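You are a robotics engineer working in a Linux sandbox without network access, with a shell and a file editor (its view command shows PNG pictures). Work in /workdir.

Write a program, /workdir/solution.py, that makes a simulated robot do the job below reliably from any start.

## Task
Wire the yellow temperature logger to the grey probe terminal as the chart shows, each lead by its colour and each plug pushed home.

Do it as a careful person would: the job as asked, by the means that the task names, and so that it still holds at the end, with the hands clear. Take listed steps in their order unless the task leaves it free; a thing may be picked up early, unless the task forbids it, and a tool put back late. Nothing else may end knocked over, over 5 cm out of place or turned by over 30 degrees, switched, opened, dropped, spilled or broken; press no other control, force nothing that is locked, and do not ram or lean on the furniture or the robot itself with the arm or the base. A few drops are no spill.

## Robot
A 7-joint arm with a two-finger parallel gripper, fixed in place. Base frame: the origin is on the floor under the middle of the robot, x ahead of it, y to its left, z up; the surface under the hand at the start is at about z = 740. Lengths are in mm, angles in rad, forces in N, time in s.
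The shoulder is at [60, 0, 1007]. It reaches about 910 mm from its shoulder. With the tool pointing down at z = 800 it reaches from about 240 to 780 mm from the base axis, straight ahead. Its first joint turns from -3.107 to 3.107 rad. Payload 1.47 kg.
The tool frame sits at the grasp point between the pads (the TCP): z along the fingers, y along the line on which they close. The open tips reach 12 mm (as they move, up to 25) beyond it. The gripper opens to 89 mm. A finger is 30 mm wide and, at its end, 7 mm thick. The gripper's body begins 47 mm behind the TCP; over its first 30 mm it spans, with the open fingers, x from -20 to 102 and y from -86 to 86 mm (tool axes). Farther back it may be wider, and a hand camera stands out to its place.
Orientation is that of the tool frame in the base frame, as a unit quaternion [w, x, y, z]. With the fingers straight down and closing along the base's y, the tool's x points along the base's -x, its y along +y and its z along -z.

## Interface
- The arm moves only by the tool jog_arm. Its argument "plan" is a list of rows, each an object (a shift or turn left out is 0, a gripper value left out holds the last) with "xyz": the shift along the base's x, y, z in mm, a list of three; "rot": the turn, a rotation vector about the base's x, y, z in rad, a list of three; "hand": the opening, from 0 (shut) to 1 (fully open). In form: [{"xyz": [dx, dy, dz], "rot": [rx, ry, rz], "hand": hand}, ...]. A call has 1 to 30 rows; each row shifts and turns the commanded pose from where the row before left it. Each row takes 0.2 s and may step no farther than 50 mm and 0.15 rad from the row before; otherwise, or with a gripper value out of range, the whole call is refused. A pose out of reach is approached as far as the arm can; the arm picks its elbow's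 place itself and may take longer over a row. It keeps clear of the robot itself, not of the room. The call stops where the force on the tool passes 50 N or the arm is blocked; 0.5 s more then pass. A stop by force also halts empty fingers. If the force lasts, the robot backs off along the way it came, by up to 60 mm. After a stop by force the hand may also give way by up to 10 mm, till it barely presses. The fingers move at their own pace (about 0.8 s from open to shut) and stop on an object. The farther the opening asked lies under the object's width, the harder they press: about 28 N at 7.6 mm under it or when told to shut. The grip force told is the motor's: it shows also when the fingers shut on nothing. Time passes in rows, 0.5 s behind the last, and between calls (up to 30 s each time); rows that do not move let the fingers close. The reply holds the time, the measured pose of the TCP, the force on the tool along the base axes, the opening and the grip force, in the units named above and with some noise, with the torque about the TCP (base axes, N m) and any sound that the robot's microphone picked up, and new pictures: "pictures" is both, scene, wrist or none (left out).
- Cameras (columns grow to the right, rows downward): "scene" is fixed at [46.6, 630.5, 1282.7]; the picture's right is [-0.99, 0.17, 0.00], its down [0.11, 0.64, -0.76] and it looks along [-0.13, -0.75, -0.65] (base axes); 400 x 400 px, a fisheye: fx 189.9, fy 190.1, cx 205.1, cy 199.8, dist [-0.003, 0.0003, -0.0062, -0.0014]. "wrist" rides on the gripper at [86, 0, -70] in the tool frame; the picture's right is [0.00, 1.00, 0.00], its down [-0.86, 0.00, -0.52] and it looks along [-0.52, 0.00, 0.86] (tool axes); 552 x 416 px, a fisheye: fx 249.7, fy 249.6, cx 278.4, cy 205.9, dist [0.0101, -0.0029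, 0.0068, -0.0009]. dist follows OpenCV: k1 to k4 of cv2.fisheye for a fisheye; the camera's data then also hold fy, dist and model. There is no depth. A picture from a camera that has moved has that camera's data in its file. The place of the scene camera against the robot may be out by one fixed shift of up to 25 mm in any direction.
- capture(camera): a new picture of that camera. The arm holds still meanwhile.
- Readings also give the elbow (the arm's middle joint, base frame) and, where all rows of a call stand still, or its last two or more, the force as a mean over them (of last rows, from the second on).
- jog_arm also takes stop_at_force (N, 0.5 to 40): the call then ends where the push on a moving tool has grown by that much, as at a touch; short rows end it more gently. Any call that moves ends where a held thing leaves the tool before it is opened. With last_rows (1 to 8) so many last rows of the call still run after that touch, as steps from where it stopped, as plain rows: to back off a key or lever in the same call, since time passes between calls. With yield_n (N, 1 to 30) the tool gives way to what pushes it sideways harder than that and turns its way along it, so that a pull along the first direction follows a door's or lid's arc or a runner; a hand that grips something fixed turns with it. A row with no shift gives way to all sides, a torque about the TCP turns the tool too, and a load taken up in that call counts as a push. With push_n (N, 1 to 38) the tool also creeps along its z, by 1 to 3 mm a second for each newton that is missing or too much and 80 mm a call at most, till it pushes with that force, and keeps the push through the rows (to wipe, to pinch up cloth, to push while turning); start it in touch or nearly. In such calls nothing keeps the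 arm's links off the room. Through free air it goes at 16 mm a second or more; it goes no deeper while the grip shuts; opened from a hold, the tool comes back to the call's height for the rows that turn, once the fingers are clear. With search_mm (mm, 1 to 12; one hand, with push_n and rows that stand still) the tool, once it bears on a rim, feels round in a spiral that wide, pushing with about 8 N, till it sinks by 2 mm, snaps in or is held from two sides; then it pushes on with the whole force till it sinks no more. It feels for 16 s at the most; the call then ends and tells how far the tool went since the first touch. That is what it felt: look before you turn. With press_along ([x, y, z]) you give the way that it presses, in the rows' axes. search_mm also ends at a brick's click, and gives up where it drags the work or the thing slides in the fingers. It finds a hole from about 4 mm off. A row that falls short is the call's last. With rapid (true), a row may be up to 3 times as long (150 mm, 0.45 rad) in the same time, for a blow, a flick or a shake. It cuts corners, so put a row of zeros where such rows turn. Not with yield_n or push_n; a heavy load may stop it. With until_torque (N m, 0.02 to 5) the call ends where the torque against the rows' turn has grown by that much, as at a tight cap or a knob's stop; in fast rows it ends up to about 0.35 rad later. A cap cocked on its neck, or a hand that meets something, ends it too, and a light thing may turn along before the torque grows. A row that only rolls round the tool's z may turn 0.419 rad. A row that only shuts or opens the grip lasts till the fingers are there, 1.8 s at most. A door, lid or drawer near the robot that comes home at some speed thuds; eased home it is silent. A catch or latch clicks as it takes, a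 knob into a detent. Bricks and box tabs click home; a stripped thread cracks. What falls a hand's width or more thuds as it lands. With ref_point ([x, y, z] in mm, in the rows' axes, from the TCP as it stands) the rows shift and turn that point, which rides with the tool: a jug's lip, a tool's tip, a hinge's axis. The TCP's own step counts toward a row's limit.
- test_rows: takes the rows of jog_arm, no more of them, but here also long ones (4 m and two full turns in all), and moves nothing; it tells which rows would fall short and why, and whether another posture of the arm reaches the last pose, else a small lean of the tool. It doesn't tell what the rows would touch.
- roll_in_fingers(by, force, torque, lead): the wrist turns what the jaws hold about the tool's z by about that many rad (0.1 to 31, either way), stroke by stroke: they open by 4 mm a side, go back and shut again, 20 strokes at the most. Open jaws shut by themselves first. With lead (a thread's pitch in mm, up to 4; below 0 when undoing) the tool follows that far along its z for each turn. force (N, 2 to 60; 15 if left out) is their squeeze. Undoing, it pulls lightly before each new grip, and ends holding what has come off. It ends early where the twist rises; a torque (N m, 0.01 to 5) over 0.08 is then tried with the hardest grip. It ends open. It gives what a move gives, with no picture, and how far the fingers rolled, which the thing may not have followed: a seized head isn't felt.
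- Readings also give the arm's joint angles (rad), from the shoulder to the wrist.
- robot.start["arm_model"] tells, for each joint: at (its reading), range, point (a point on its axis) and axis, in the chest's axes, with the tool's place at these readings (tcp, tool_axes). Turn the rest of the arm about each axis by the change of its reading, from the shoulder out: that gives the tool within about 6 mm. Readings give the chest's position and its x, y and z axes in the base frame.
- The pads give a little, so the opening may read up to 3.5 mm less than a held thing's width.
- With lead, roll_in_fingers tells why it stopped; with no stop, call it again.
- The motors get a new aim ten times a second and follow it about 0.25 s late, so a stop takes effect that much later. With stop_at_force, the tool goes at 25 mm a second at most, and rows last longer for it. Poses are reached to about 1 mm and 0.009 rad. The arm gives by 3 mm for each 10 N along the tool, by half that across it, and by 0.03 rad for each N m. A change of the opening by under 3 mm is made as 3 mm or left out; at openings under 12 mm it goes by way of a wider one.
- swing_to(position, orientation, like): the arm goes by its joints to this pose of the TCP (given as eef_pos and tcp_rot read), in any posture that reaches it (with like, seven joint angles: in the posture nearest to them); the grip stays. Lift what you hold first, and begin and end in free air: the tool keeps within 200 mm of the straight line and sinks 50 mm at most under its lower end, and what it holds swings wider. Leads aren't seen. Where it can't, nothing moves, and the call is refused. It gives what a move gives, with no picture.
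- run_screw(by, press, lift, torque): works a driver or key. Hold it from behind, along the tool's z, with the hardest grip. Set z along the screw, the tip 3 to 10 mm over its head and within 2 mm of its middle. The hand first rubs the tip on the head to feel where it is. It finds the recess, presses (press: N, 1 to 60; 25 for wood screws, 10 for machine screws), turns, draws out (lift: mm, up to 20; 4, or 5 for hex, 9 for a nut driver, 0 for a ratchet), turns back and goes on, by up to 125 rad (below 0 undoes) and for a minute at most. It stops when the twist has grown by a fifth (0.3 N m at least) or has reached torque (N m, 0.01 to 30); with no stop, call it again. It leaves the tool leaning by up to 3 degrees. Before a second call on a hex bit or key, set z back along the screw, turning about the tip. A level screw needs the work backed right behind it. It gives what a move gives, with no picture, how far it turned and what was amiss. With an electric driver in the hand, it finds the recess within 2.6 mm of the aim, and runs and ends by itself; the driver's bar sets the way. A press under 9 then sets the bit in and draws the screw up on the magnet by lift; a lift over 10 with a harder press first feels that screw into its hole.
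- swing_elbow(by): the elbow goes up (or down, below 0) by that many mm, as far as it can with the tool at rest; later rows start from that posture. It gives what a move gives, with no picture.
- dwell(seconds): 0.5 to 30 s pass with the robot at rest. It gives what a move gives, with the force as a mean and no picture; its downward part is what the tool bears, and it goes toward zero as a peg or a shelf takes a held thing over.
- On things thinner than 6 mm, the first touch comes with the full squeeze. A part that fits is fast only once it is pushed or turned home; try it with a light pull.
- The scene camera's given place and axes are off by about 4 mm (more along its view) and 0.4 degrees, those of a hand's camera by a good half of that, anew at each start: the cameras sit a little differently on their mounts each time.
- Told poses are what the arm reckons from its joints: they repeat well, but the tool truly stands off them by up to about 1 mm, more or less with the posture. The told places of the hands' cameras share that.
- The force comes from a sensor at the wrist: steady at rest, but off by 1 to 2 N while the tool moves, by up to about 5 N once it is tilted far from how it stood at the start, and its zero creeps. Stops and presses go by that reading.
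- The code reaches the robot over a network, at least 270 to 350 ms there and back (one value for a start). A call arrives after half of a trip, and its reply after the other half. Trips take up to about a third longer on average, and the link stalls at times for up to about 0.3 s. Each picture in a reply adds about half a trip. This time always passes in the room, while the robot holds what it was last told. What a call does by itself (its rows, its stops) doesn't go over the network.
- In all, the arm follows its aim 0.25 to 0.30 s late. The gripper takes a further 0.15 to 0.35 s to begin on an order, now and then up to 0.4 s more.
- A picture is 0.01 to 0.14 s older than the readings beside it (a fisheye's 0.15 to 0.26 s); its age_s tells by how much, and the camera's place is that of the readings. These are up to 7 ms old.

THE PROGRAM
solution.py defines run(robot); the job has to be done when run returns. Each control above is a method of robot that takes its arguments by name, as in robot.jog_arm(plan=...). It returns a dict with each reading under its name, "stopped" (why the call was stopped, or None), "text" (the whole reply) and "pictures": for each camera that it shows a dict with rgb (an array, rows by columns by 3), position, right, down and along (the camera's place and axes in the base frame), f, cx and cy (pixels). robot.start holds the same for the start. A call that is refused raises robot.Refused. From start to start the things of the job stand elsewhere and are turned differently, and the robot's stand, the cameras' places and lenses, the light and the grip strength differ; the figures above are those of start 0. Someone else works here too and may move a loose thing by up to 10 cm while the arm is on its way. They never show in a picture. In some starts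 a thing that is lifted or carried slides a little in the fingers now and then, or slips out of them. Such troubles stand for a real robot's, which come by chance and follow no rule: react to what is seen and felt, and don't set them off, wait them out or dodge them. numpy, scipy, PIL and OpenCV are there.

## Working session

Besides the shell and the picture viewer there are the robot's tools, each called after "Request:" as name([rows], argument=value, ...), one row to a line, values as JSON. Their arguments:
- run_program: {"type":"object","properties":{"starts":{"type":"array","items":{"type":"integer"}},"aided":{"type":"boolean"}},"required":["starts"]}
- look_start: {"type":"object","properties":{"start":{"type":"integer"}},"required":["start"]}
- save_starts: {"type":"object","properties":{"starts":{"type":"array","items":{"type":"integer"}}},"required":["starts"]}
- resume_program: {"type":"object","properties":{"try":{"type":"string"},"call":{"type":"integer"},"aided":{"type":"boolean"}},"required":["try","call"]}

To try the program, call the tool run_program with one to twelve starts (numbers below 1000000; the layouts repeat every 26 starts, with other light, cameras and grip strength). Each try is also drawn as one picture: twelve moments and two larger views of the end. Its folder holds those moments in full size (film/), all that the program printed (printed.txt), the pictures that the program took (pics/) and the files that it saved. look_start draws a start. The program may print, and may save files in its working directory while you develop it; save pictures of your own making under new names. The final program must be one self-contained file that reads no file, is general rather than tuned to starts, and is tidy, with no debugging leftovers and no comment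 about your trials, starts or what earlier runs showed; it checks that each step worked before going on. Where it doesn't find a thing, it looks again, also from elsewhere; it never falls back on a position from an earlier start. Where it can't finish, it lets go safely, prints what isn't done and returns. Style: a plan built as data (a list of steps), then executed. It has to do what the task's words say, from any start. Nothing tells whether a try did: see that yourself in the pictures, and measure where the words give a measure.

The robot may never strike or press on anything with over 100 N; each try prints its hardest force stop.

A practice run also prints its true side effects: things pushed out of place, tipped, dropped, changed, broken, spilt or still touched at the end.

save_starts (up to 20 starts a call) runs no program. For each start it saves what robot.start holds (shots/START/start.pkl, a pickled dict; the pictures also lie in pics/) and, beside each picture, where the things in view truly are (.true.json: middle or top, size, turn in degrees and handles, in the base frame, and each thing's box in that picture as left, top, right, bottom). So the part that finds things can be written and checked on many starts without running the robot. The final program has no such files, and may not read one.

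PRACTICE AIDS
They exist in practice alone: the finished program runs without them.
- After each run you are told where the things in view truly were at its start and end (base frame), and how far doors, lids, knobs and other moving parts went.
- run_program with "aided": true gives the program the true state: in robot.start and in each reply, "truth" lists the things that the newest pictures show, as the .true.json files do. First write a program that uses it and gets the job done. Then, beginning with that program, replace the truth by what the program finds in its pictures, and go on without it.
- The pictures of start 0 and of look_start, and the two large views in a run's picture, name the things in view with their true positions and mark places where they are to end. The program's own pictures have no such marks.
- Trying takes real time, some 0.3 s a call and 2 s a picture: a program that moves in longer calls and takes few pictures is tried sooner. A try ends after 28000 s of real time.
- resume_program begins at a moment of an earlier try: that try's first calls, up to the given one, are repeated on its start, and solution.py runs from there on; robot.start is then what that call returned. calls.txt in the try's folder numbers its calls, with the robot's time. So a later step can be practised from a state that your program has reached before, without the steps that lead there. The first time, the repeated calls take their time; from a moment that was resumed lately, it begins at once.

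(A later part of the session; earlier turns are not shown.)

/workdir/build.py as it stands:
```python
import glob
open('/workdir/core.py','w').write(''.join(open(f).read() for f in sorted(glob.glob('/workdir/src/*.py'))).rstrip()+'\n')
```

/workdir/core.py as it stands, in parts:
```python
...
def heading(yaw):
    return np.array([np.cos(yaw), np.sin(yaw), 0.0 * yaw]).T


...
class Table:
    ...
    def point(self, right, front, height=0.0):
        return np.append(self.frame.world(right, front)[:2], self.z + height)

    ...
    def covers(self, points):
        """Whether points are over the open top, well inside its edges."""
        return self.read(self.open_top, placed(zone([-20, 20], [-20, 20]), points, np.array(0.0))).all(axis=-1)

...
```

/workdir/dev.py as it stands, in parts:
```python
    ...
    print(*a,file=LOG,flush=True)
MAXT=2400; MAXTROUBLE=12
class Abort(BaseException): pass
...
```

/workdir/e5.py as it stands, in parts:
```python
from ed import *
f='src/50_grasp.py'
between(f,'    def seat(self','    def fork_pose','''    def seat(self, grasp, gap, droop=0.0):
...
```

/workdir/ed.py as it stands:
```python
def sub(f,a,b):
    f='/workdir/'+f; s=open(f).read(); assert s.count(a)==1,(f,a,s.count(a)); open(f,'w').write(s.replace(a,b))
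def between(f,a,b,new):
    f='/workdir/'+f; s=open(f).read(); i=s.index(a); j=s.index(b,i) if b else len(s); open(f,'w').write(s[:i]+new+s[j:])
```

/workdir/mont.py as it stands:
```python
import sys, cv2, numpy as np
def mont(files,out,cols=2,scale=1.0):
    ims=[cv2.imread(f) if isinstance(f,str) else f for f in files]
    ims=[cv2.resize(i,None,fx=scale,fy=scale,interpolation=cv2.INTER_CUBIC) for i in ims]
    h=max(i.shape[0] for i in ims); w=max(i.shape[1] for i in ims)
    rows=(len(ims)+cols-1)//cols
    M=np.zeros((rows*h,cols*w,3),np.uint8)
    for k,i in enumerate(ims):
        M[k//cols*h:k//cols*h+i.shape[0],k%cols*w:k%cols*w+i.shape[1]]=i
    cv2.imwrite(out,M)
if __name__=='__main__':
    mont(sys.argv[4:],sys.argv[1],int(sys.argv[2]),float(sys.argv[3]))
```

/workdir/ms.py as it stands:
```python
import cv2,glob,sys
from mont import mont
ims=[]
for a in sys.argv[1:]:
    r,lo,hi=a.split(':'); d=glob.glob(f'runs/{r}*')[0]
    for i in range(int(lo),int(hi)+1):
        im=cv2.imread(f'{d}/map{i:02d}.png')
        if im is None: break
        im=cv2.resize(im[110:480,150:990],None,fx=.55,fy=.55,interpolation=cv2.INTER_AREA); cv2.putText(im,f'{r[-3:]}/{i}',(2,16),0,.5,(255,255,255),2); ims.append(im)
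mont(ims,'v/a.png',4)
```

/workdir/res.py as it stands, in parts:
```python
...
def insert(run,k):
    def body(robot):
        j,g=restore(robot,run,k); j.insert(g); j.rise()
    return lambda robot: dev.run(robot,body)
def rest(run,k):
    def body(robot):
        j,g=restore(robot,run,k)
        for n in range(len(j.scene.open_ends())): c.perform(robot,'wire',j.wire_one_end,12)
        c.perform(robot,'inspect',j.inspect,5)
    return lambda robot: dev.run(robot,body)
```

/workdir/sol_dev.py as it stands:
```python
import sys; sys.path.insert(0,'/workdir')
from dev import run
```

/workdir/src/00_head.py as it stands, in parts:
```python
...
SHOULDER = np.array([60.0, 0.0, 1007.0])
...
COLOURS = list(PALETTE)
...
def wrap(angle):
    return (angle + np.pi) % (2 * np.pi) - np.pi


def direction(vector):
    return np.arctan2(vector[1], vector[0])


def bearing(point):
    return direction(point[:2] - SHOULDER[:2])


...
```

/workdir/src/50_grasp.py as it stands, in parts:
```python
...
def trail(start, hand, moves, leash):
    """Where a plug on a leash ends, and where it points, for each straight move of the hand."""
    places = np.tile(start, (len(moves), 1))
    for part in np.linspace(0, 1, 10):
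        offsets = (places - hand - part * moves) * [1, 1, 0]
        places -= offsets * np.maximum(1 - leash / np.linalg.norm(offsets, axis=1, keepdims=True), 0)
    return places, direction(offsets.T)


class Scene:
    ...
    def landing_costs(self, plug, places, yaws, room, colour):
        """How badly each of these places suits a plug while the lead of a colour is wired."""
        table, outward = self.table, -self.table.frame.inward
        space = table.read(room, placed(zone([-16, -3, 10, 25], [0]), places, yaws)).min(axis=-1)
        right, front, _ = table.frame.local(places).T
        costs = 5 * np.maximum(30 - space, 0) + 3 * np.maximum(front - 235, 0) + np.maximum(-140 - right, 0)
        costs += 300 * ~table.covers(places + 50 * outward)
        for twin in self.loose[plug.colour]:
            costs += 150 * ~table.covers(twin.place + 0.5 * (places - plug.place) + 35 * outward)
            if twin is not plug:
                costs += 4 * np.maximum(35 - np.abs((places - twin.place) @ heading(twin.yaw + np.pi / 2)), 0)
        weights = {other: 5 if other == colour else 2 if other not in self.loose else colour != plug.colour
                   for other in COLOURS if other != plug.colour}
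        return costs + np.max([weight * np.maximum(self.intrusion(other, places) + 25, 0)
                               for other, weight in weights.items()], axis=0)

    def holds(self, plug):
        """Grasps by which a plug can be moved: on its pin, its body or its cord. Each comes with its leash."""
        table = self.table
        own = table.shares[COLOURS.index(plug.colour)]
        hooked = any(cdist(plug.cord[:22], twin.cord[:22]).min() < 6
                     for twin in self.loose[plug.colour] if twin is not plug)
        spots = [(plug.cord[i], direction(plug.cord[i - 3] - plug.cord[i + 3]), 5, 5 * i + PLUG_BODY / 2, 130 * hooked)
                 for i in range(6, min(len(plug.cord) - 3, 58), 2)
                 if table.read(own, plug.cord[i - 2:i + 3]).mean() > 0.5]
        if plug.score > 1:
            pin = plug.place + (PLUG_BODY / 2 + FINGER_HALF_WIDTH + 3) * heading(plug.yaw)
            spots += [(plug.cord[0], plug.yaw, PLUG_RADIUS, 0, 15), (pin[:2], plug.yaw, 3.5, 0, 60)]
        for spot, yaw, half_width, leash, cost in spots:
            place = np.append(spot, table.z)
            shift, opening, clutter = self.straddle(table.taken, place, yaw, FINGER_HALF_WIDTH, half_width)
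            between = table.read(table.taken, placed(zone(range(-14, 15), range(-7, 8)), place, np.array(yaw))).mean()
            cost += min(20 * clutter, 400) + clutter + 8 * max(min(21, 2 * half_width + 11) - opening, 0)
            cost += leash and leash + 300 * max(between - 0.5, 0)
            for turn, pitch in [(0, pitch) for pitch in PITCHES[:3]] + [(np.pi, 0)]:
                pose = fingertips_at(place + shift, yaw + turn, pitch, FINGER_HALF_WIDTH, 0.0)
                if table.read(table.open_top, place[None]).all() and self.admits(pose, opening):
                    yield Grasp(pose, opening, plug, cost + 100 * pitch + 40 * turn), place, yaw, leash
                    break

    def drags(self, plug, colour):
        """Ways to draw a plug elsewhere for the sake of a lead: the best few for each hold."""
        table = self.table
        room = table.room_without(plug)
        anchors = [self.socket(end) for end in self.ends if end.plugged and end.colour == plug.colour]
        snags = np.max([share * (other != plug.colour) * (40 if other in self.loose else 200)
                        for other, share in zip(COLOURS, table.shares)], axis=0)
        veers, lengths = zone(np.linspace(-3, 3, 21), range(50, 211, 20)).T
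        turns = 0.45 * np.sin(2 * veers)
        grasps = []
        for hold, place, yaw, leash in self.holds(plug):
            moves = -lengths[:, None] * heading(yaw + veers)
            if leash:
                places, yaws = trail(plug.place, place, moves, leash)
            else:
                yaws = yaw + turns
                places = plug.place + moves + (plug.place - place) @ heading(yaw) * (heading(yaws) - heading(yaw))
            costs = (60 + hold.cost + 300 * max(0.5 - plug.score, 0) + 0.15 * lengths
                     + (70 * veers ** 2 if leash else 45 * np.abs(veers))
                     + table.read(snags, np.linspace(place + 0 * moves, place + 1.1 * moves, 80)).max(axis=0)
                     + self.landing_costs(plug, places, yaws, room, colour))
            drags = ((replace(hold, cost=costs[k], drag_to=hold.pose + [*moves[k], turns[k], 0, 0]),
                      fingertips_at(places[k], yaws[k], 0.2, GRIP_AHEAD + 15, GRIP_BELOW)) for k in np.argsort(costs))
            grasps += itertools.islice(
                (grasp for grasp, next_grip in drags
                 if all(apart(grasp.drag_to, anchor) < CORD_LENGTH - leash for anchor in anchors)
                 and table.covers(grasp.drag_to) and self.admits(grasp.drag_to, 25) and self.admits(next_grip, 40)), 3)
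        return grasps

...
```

View /workdir/v/a.png

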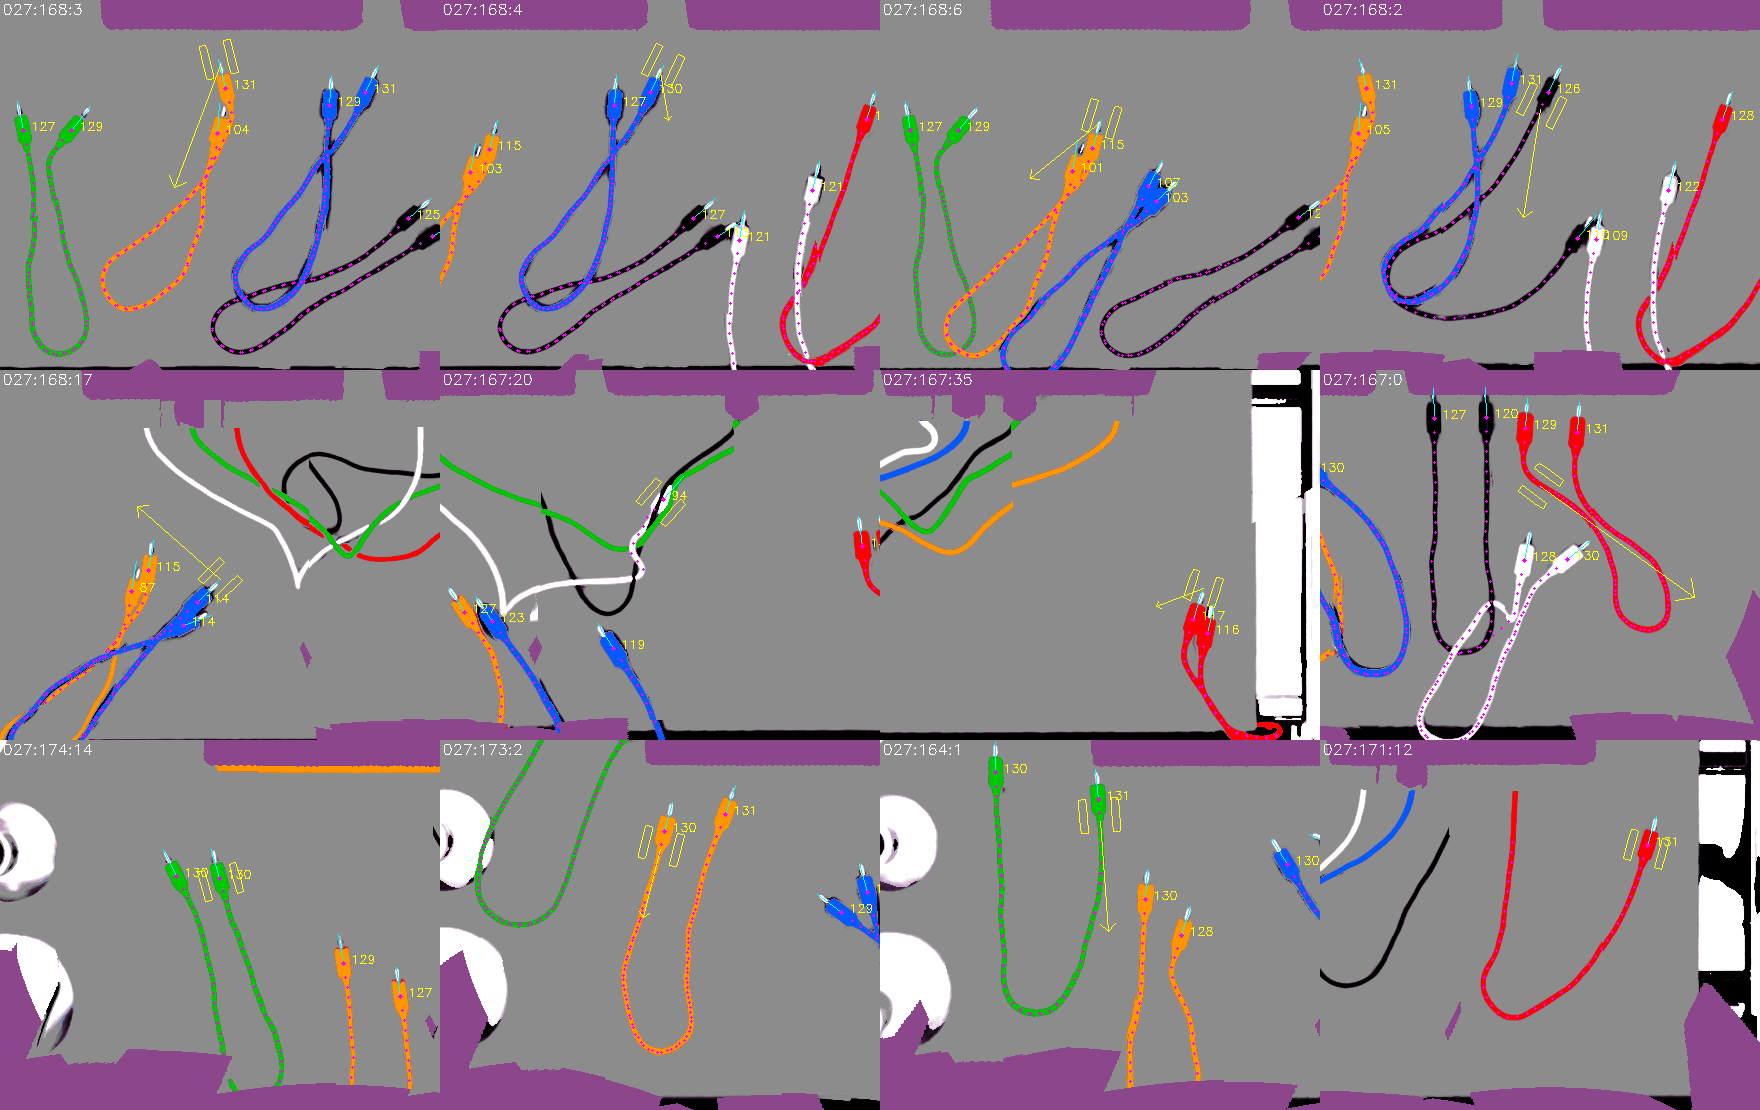

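```bash
cd /workdir && python3 - <<'E'
from ed import *
sub('src/50_grasp.py','cdist(plug.cord[:22], twin.cord[:22])','cdist(plug.cord[:30], twin.cord[:30])')
sub('src/50_grasp.py','''                costs += 4 * np.maximum(35 - np.abs((places - twin.place) @ heading(twin.yaw + np.pi / 2)), 0)
''','''                was, beside = ((points - twin.place) @ heading(twin.yaw + np.pi / 2) for points in (plug.place, places))
                costs += np.maximum(4 * (35 - np.abs(beside)), 70 * (was * beside < 0))
''')
sub('src/50_grasp.py','''        costs = 5 * np.maximum(30 - space, 0) + 3 * np.maximum(front - 235, 0) + np.maximum(-140 - right, 0)
        costs += 300 * ~table.covers(places + 50 * outward)
''','''        costs = 5 * np.maximum(30 - space, 0) + 300 * ~table.covers(places + 50 * outward)
        costs += 3 * np.maximum(front - 235, 0) + 1.5 * np.maximum(np.abs(right - 140) - 280, 0)
''')
E
python3 build.py; cat res.py; grep -n "picture\|rows=" runs/027_start169/log.txt | awk -F'#' '{split($2,a," "); if (a[1]>=696 && a[1]<=708) print}' | cut -c1-120; sed -n '700,712p' runs/027_start169/calls.txt | cut -c1-100; grep -n " 1567\.\| 1566\.\| 1567 " runs/027_start168/calls.txt | cut -c1-100
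```

```text
"""Resume helper: restores the state of a logged try and runs one step."""
import sys; sys.path.insert(0,'/workdir')
import dev, core as c, pickle, glob, numpy as np
def restore(robot,run,k):
    d=pickle.load(open(glob.glob(f'/workdir/runs/{run}*/log.pkl')[0],'rb')); s=pickle.loads(d['snaps'][k])
    j=c.Job.__new__(c.Job); j.arm=c.Arm(robot); j.arm.mount=s['mount']; j.scene=sc=c.Scene(); j.views=[]; j.tried=[]; dev.STATE['job']=j
    sc.boxes,sc.ends,sc.table=s['boxes'],s['ends'],c.Table(s['frame'],s['z'])
    for p in d['pics'][s['npics']-5:s['npics']]: sc.table.paint(c.View(p['pic'],s['mount']),c.hand_solids(p['pose'],p['opening'])+sc.solids())
    sc.table.forget(); robot.last=robot.start
    return j,s['grasp']
def insert(run,k):
    def body(robot):
        j,g=restore(robot,run,k); j.insert(g); j.rise()
    return lambda robot: dev.run(robot,body)
def rest(run,k):
    def body(robot):
        j,g=restore(robot,run,k)
        for n in range(len(j.scene.open_ends())): c.perform(robot,'wire',j.wire_one_end,12)
        c.perform(robot,'inspect',j.inspect,5)
    return lambda robot: dev.run(robot,body)
788:   #696 t=1666 rows=4 stop_at_force=8 -> [320.   50.7  12.9] w=14.4/28 el=12 F=[ 1.6  0.8 -1. ]   
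789:   #697 t=1667 rows=3 stop_at_force=8 -> [319.7  46.5  12.2] w=14.4/28 el=12 F=[ 1.6  0.8 -1.1]   
790:   #698 t=1671 rows=25 stop_at_force=4 -> [320.   36.4  11.4] w=14.4/28 el=13 F=[ 1.5  0.5 -3.5]  STOP stopped in ro
791:   #699 t=1673 rows=8 push_n=10 yield_n=1 -> [320.2  34.5  11.9] w=14.4/28 el=14 F=[-6.  -7.4  0.7]   
792:   #700 t=1690 rows=8 push_n=10 search_mm=5 -> [321.   33.2  12.5] w=14.4/28 el=7 F=[-3.4 -5.6 -1.9]   [1.7, 0.4, 0.
793:   #701 t=1693 rows=8 push_n=18 yield_n=1 -> [320.6  33.3  12.4] w=14.4/28 el=10 F=[-11.9 -12.5   0.8]   
794:   #702 t=1694 rows=6 stop_at_force=1 -> [320.5  33.3  12.4] w=14.4/27 el=9 F=[ 0.7  0.4 -1. ]  STOP stopped in row 
795:   #703 t=1696 rows=9 stop_at_force=18 -> [320.4  35.5  11.4] w=14.4/28 el=9 F=[-0.7 -1.5 -1.2]  STOP stopped in row
796:   #704 t=1698 rows=4 stop_at_force=8 -> [320.2  44.6  17.9] w=14.4/28 el=15 F=[ 1.   0.8 -0.7]   
797:   #705 t=1699 rows=2 stop_at_force=8 -> [319.5  42.9  17. ] w=14.4/28 el=15 F=[ 1.1  0.8 -0.8]   
798:   #706 t=1702 rows=25 stop_at_force=4 -> [320.2  33.5  17.3] w=14.4/28 el=15 F=[ 1.   0.5 -0.8]  STOP stopped in ro
799:   #707 t=1704 rows=8 push_n=10 yield_n=1 -> [320.1  27.   17.6] w=14.4/28 el=15 F=[-4.5 -5.3  1.5]   
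800:   #708 t=1707 rows=8 push_n=18 yield_n=1 -> [320.   21.9  17.5] w=14.4/28 el=15 F=[ -9.7 -11.    1.5] HEARD snap  
700 1690.3 s jog_arm
701 1692.8 s jog_arm
702 1694.2 s jog_arm
703 1696.1 s jog_arm
704 1697.8 s jog_arm
705 1699.1 s jog_arm
706 1702.1 s jog_arm
707 1704.5 s jog_arm
708 1707.0 s jog_arm
709 1708.4 s jog_arm
710 1710.3 s jog_arm
711 1714.3 s jog_arm
712 1716.2 s swing_to
655:655 1566.6 s jog_arm
```

```bash
cd /workdir && cat > solution.py <<'E'
import sys; sys.path.insert(0,'/workdir')
import res
run=res.rest('027_start168',24)
E
```

```text
(no output)
```

Request:
resume_program(try="027_start168", call=655)

```text
start 168: the program ran to its end; ended at 2241 s after 293 calls; force stops 0; side effects: none; picture: runs/029_start168/film.png
truly, at the start (base frame, mm): blue lead middle [214.0, 397.0, 745.0]; blue plug middle [338.0, 476.0, 748.0], turned -44.0 degrees; blue plug middle [289.0, 483.0, 748.0], turned -30.0 degrees; white lead middle [260.0, 209.0, 746.0]; white plug middle [324.0, 323.0, 748.0], turned -44.0 degrees; white plug middle [383.0, 290.0, 748.0], turned -57.0 degrees; green lead middle [-22.0, 557.0, 744.0]; green plug middle [45.0, 672.0, 748.0], turned -31.0 degrees; green plug middle [82.0, 638.0, 748.0], turned -81.0 degrees; red lead middle [351.0, 200.0, 744.0]; red plug middle [468.0, 306.0, 748.0], turned -61.0 degrees; red plug middle [478.0, 203.0, 748.0], turned -57.0 degrees; orange lead middle [92.0, 497.0, 744.0]; orange plug middle [223.0, 567.0, 748.0], turned -29.0 degrees; orange plug middle [190.0, 539.0, 748.0], turned -58.0 degrees; black lead middle [280.0, 391.0, 744.0]
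truly, at the end (base frame, mm): blue lead middle [268.0, 495.0, 776.0]; blue plug middle [444.0, 439.0, 783.0], turned -42.0 degrees; white lead middle [255.0, 468.0, 770.0]; white plug middle [415.0, 464.0, 783.0], turned -42.0 degrees; green lead middle [321.0, 442.0, 771.0]; green plug middle [500.0, 388.0, 782.0], turned -43.0 degrees; red lead middle [334.0, 403.0, 760.0]; red plug middle [277.0, 588.0, 783.0], turned -41.0 degrees; red plug middle [529.0, 363.0, 783.0], turned -42.0 degrees; orange lead middle [357.0, 384.0, 762.0]; orange plug middle [305.0, 563.0, 783.0], turned -41.0 degrees; orange plug middle [557.0, 338.0, 782.0], turned -42.0 degrees; black lead middle [325.0, 449.0, 759.0]; black plug middle [472.0, 414.0, 783.0], turned -42.0 degrees; black plug middle [333.0, 537.0, 783.0], turned -42.0 degrees; wiring chart middle [549.0, 642.0, 875.0], turned -45.0 degrees
inspect: the blue plug in socket 2 of the terminal did not look right
HOME 12 of 12 sim 2241 real 2389 calls 290 maps 10
```

```bash
cd /workdir; ls runs | tail -2; python3 sm.py 028
```

```text
027_start175
029_start168
```

```bash
cd /workdir && python3 sm.py 029; python3 ms.py 029_start168:0:9; grep -n -A70 "^inspect" runs/029_start168/log.txt | cut -c1-140 | head -60
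```

```text
== 029_start168
0 #14 t1589 L6 orange -267,320 y-1.11 p0.0 c760 s1.09 tug [-254 130]
1 #36 t1644 L5 orange -112,173 y-1.83 p0.0 c306 s1.07 tug [-76 138 ]
2 #67 t1706 L10 orange -74,134 y-1.38 p0.0 c230 s1.14 tug [-41 171]
3 #90 t1757 L6 orange -76,83 y-0.67 p0.38 c344 s1.28 tug [-20 177]
4 #111 t1806 L5 orange -66,158 y-1.38 p0.0 c133 s1.29 L4 FORK snap@30
5 #146 t1893 L5 orange -5,242 y-1.61 p0.0 c0 s1.28 T5 FORK snap@22
6 #191 t2000 L6 blue -64,257 y0.80 p0.0 c265 s1.30 tug [-74 208]
7 #214 t2056 L6 blue -174,113 y-1.62 p0.0 c235 s1.30 tug [-243 110]
8 #235 t2106 L5 blue -177,98 y-1.70 p0.0 c192 s1.29 tug [-226  92 ]
9 #256 t2154 L5 blue -75,109 y-1.83 p0.0 c0 s1.30 T1 FORK snap@30 !the blue plug in socket 2 of the terminal did
194:inspect real=2083 0
195-   #171 t=1970 rows=swing  -> [-57.4 134.7  93.4] w=22.9/0 el=20 F=[-0.4 -0.1 -0.6]   
196-   #172 t=1972 rows=3  -> [-57.1 134.5  93.1] w=88.8/0 el=19 F=[-0.6 -0.  -0.6]   
197-   #173 picture 39
198-   #174 t=1975 rows=swing  -> [ 57.2 134.6  93.2] w=88.8/0 el=-1 F=[-0.4  0.  -0.5]   
199-   #175 picture 40
200-   #176 t=1978 rows=swing  -> [242.9 134.8  93.1] w=88.8/0 el=-1 F=[-0.7  0.1 -0.6]   
201-   #177 picture 41
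202-   #178 t=1981 rows=swing  -> [356.4 134.5  92.7] w=88.8/0 el=-2 F=[-0.7  0.  -0.4]   
203-   #179 picture 42
204-wire_one_end real=2095 0
205-choose_grasp real=2095
206-   #180 t=1984 rows=swing  -> [388.7 162.   92.6] w=88.8/0 el=1 F=[-0.9 -0.1 -0.4]   
207-   #181 picture 43
208-   #182 t=1987 rows=swing  -> [189.8 166.6  92.9] w=88.8/0 el=-3 F=[-0.6 -0.2 -0.8]   
209-   #183 picture 44
210-   #184 t=1990 rows=swing  -> [ -1.2 165.7  93. ] w=88.8/0 el=4 F=[-0.7 -0.2 -0.6]   
211-   #185 picture 45
212-   #186 t=1992 rows=swing  -> [-190.4  130.7   92.9] w=88.8/0 el=11 F=[-0.6 -0.3 -0.8]   
213-   #187 picture 46
214-   #188 t=1996 rows=swing  -> [-43.8 293.1  93.6] w=88.8/0 el=-12 F=[-0.3  0.  -0.8]   
215-   #189 picture 47
216-   #190 t=2000 rows=swing  -> [-12.9 306.5  93.3] w=88.8/0 el=62 F=[-0.6 -0.1 -0.7]   
217-   #191 picture 48
218-tug real=2113 [blue at [-64.2 257.1] yaw 0.80 pitch 0.0 open 25.5 clutter 0 score 1.30 cost 265 -> tug [-74.  208.1]]
219-   #192 t=2004 rows=4  -> [-64.3 256.9  93.2] w=25.2/0 el=-28 F=[ 0.  -0.2 -0.7]   
220-   #193 t=2006 rows=4  -> [-64.7 257.3  38.4] w=25.2/0 el=-53 F=[-0.2 -0.1 -0.6]   
221-   #194 t=2010 rows=14 stop_at_force=4 -> [-64.5 257.1 -10. ] w=25.2/0 el=-72 F=[-0.2  0.  -0.5]   
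222-   #195 t=2013 rows=15 stop_at_force=2.5 -> [-64.3 256.9 -17.2] w=25.2/0 el=-73 F=[-0.2 -0.3 -0.7]  STOP stopped in row 13: the force on
223-   #196 t=2014 rows=2  -> [-64.3 256.9 -17.2] w=25.2/0 el=-73 F=[-0.1 -0.1 -0.8]   
224-   #197 t=2016 rows=3  -> [-64.6 257.  -16.9] w=13.7/28 el=-74 F=[-0.  -0.2 -0.6]   
225-   #198 t=2020 rows=10 stop_at_force=3 -> [-74.  207.9  -1.8] w=13.7/28 el=-67 F=[-0.2 -0.2 -0.7]   
226-   #199 t=2022 rows=7 stop_at_force=2.5 -> [-73.4 207.9 -13.5] w=13.7/28 el=-69 F=[-0.1  0.  -0.7]   
227-   #200 t=2024 rows=3  -> [-73.5 207.8 -13.3] w=22.6/0 el=-69 F=[-0.1 -0.2 -0.6]   
228-   #201 t=2030 rows=19 stop_at_force=5 -> [-73.8 208.   92.7] w=22.6/0 el=-44 F=[-0.2  0.  -0.7]   
229-choose_grasp real=2135
230-   #202 t=2032 rows=swing  -> [-189.8  130.7   93.3] w=22.6/0 el=10 F=[-0.6 -0.1 -0.5]   
231-   #203 t=2034 rows=3  -> [-189.8  130.7   93.4] w=88.8/0 el=10 F=[-0.5 -0.1 -0.7]   
232-   #204 picture 49
233-   #205 t=2038 rows=swing  -> [ -1.3 166.3  93.2] w=88.8/0 el=3 F=[-0.7  0.3 -0.7]   
234-   #206 picture 50
235-   #207 t=2040 rows=swing  -> [189.  166.9  93.3] w=88.8/0 el=-10 F=[-0.4  0.  -0.9]   
236-   #208 picture 51
237-   #209 t=2043 rows=swing  -> [388.6 161.7  93.1] w=88.8/0 el=1 F=[-0.5  0.3 -0.7]   
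238-   #210 picture 52
239-   #211 t=2049 rows=swing  -> [-92.5 112.2  93.2] w=88.8/0 el=-85 F=[ 0.2 -0.1 -0.6]   
240-   #212 picture 53
241-   #213 t=2056 rows=swing  -> [-224.8  111.7   93.5] w=88.8/0 el=9 F=[-0.2 -0.2 -0.7]   
242-   #214 picture 54
243-tug real=2158 [blue at [-173.9  113.4] yaw -1.62 pitch 0.0 open 21.0 clutter 0 score 1.30 cost 235 -> tug [-243.8  110.1]]
244-   #215 t=2060 rows=3  -> [-174.   112.9   93.1] w=20.7/0 el=12 F=[-0.1  0.1 -0.5]   
245-   #216 t=2062 rows=4  -> [-174.6  113.9   38.4] w=20.7/0 el=12 F=[ 0.  -0.1 -0.7]   
246-   #217 t=2066 rows=14 stop_at_force=4 -> [-173.2  112.9   -9.7] w=20.7/0 el=12 F=[-0.1 -0.1 -0.4]   
247-   #218 t=2069 rows=16 stop_at_force=2.5 -> [-174.7  113.   -16.6] w=20.7/0 el=13 F=[-0.3 -0.1 -0.5]  STOP stopped in row 13: the force 
248-   #219 t=2070 rows=2  -> [-174.7  112.8  -16.6] w=20.7/0 el=13 F=[-0.2  0.  -0.5]   
249-   #220 t=2072 rows=3  -> [-173.4  112.9  -15.6] w=3.0/28 el=13 F=[-0.1  0.  -0.6]   
250-   #221 t=2077 rows=12 stop_at_force=3 -> [-244.4  110.5   -2.2] w=3.0/28 el=9 F=[ 0.1 -0.1 -0.9]   
251-   #222 t=2079 rows=7 stop_at_force=2.5 -> [-244.2  110.3  -13.4] w=3.0/28 el=8 F=[ 0.1 -0.2 -0.8]   
252-   #223 t=2081 rows=3  -> [-244.2  110.3  -13.3] w=19.6/0 el=8 F=[-0.1 -0.1 -0.7]   
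253-   #224 t=2087 rows=19 stop_at_force=5 -> [-244.7  110.    91.9] w=20.0/0 el=6 F=[-0.1 -0.1 -0.6]   
```

View /workdir/v/a.png

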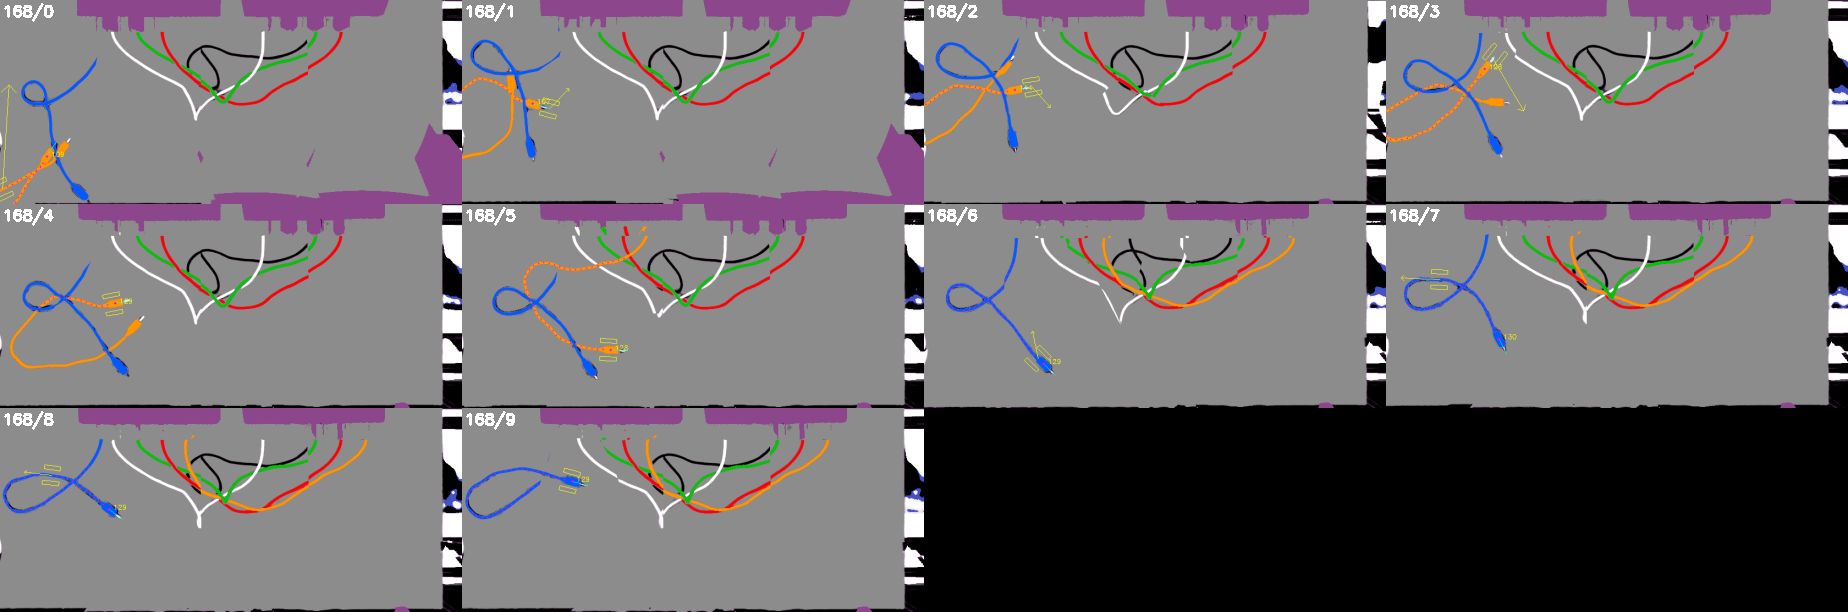

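```bash
cd /workdir && python3 - <<'E'
from ed import *
sub('src/50_grasp.py','''zip(COLOURS, table.shares)], axis=0)
''','''zip(COLOURS, table.shares)], axis=0) + 2000 * (table.open_top == 0)
''')
sub('src/50_grasp.py','''np.maximum(np.abs(right - 140) - 280, 0)
''','''np.maximum(np.abs(right - 140) - 280, 0)
        costs += 150 * np.maximum(np.abs(wrap(yaws - bearing(places))) - 2.2, 0)
''')
sub('src/00_head.py','''    return np.arctan2(vector[1], vector[0])''','''    return np.arctan2(vector[..., 1], vector[..., 0])''')
sub('src/00_head.py','''direction(point[:2] - SHOULDER[:2])''','''direction(np.asarray(point)[..., :2] - SHOULDER[:2])''')
sub('src/50_grasp.py','direction(offsets.T)','direction(offsets)')
sub('dev.py','MAXT=2400; MAXTROUBLE=12','MAXT=3200; MAXTROUBLE=16')
E
python3 build.py; python3 t34.py 027:168:3 027:169:-1 029:168:0 029:168:6 029:168:7 && cp sol_dev.py solution.py
```

```text
027:168:3 1.0 {'blu': -660, 'whi': 47, 'gre': 242, 'red': 281, 'ora': -202, 'bla': 290} orange 304 None 21.0
027:169:-1 0.1 {'gre': -1500} green 298 None 25.5
029:168:0 0.3 {'ora': 0} orange 834 None 21.5
029:168:6 0.6 {'blu': -1500} blue 343 None 21.0
029:168:7 0.3 {'blu': -1500} blue 331 None 21.0
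```

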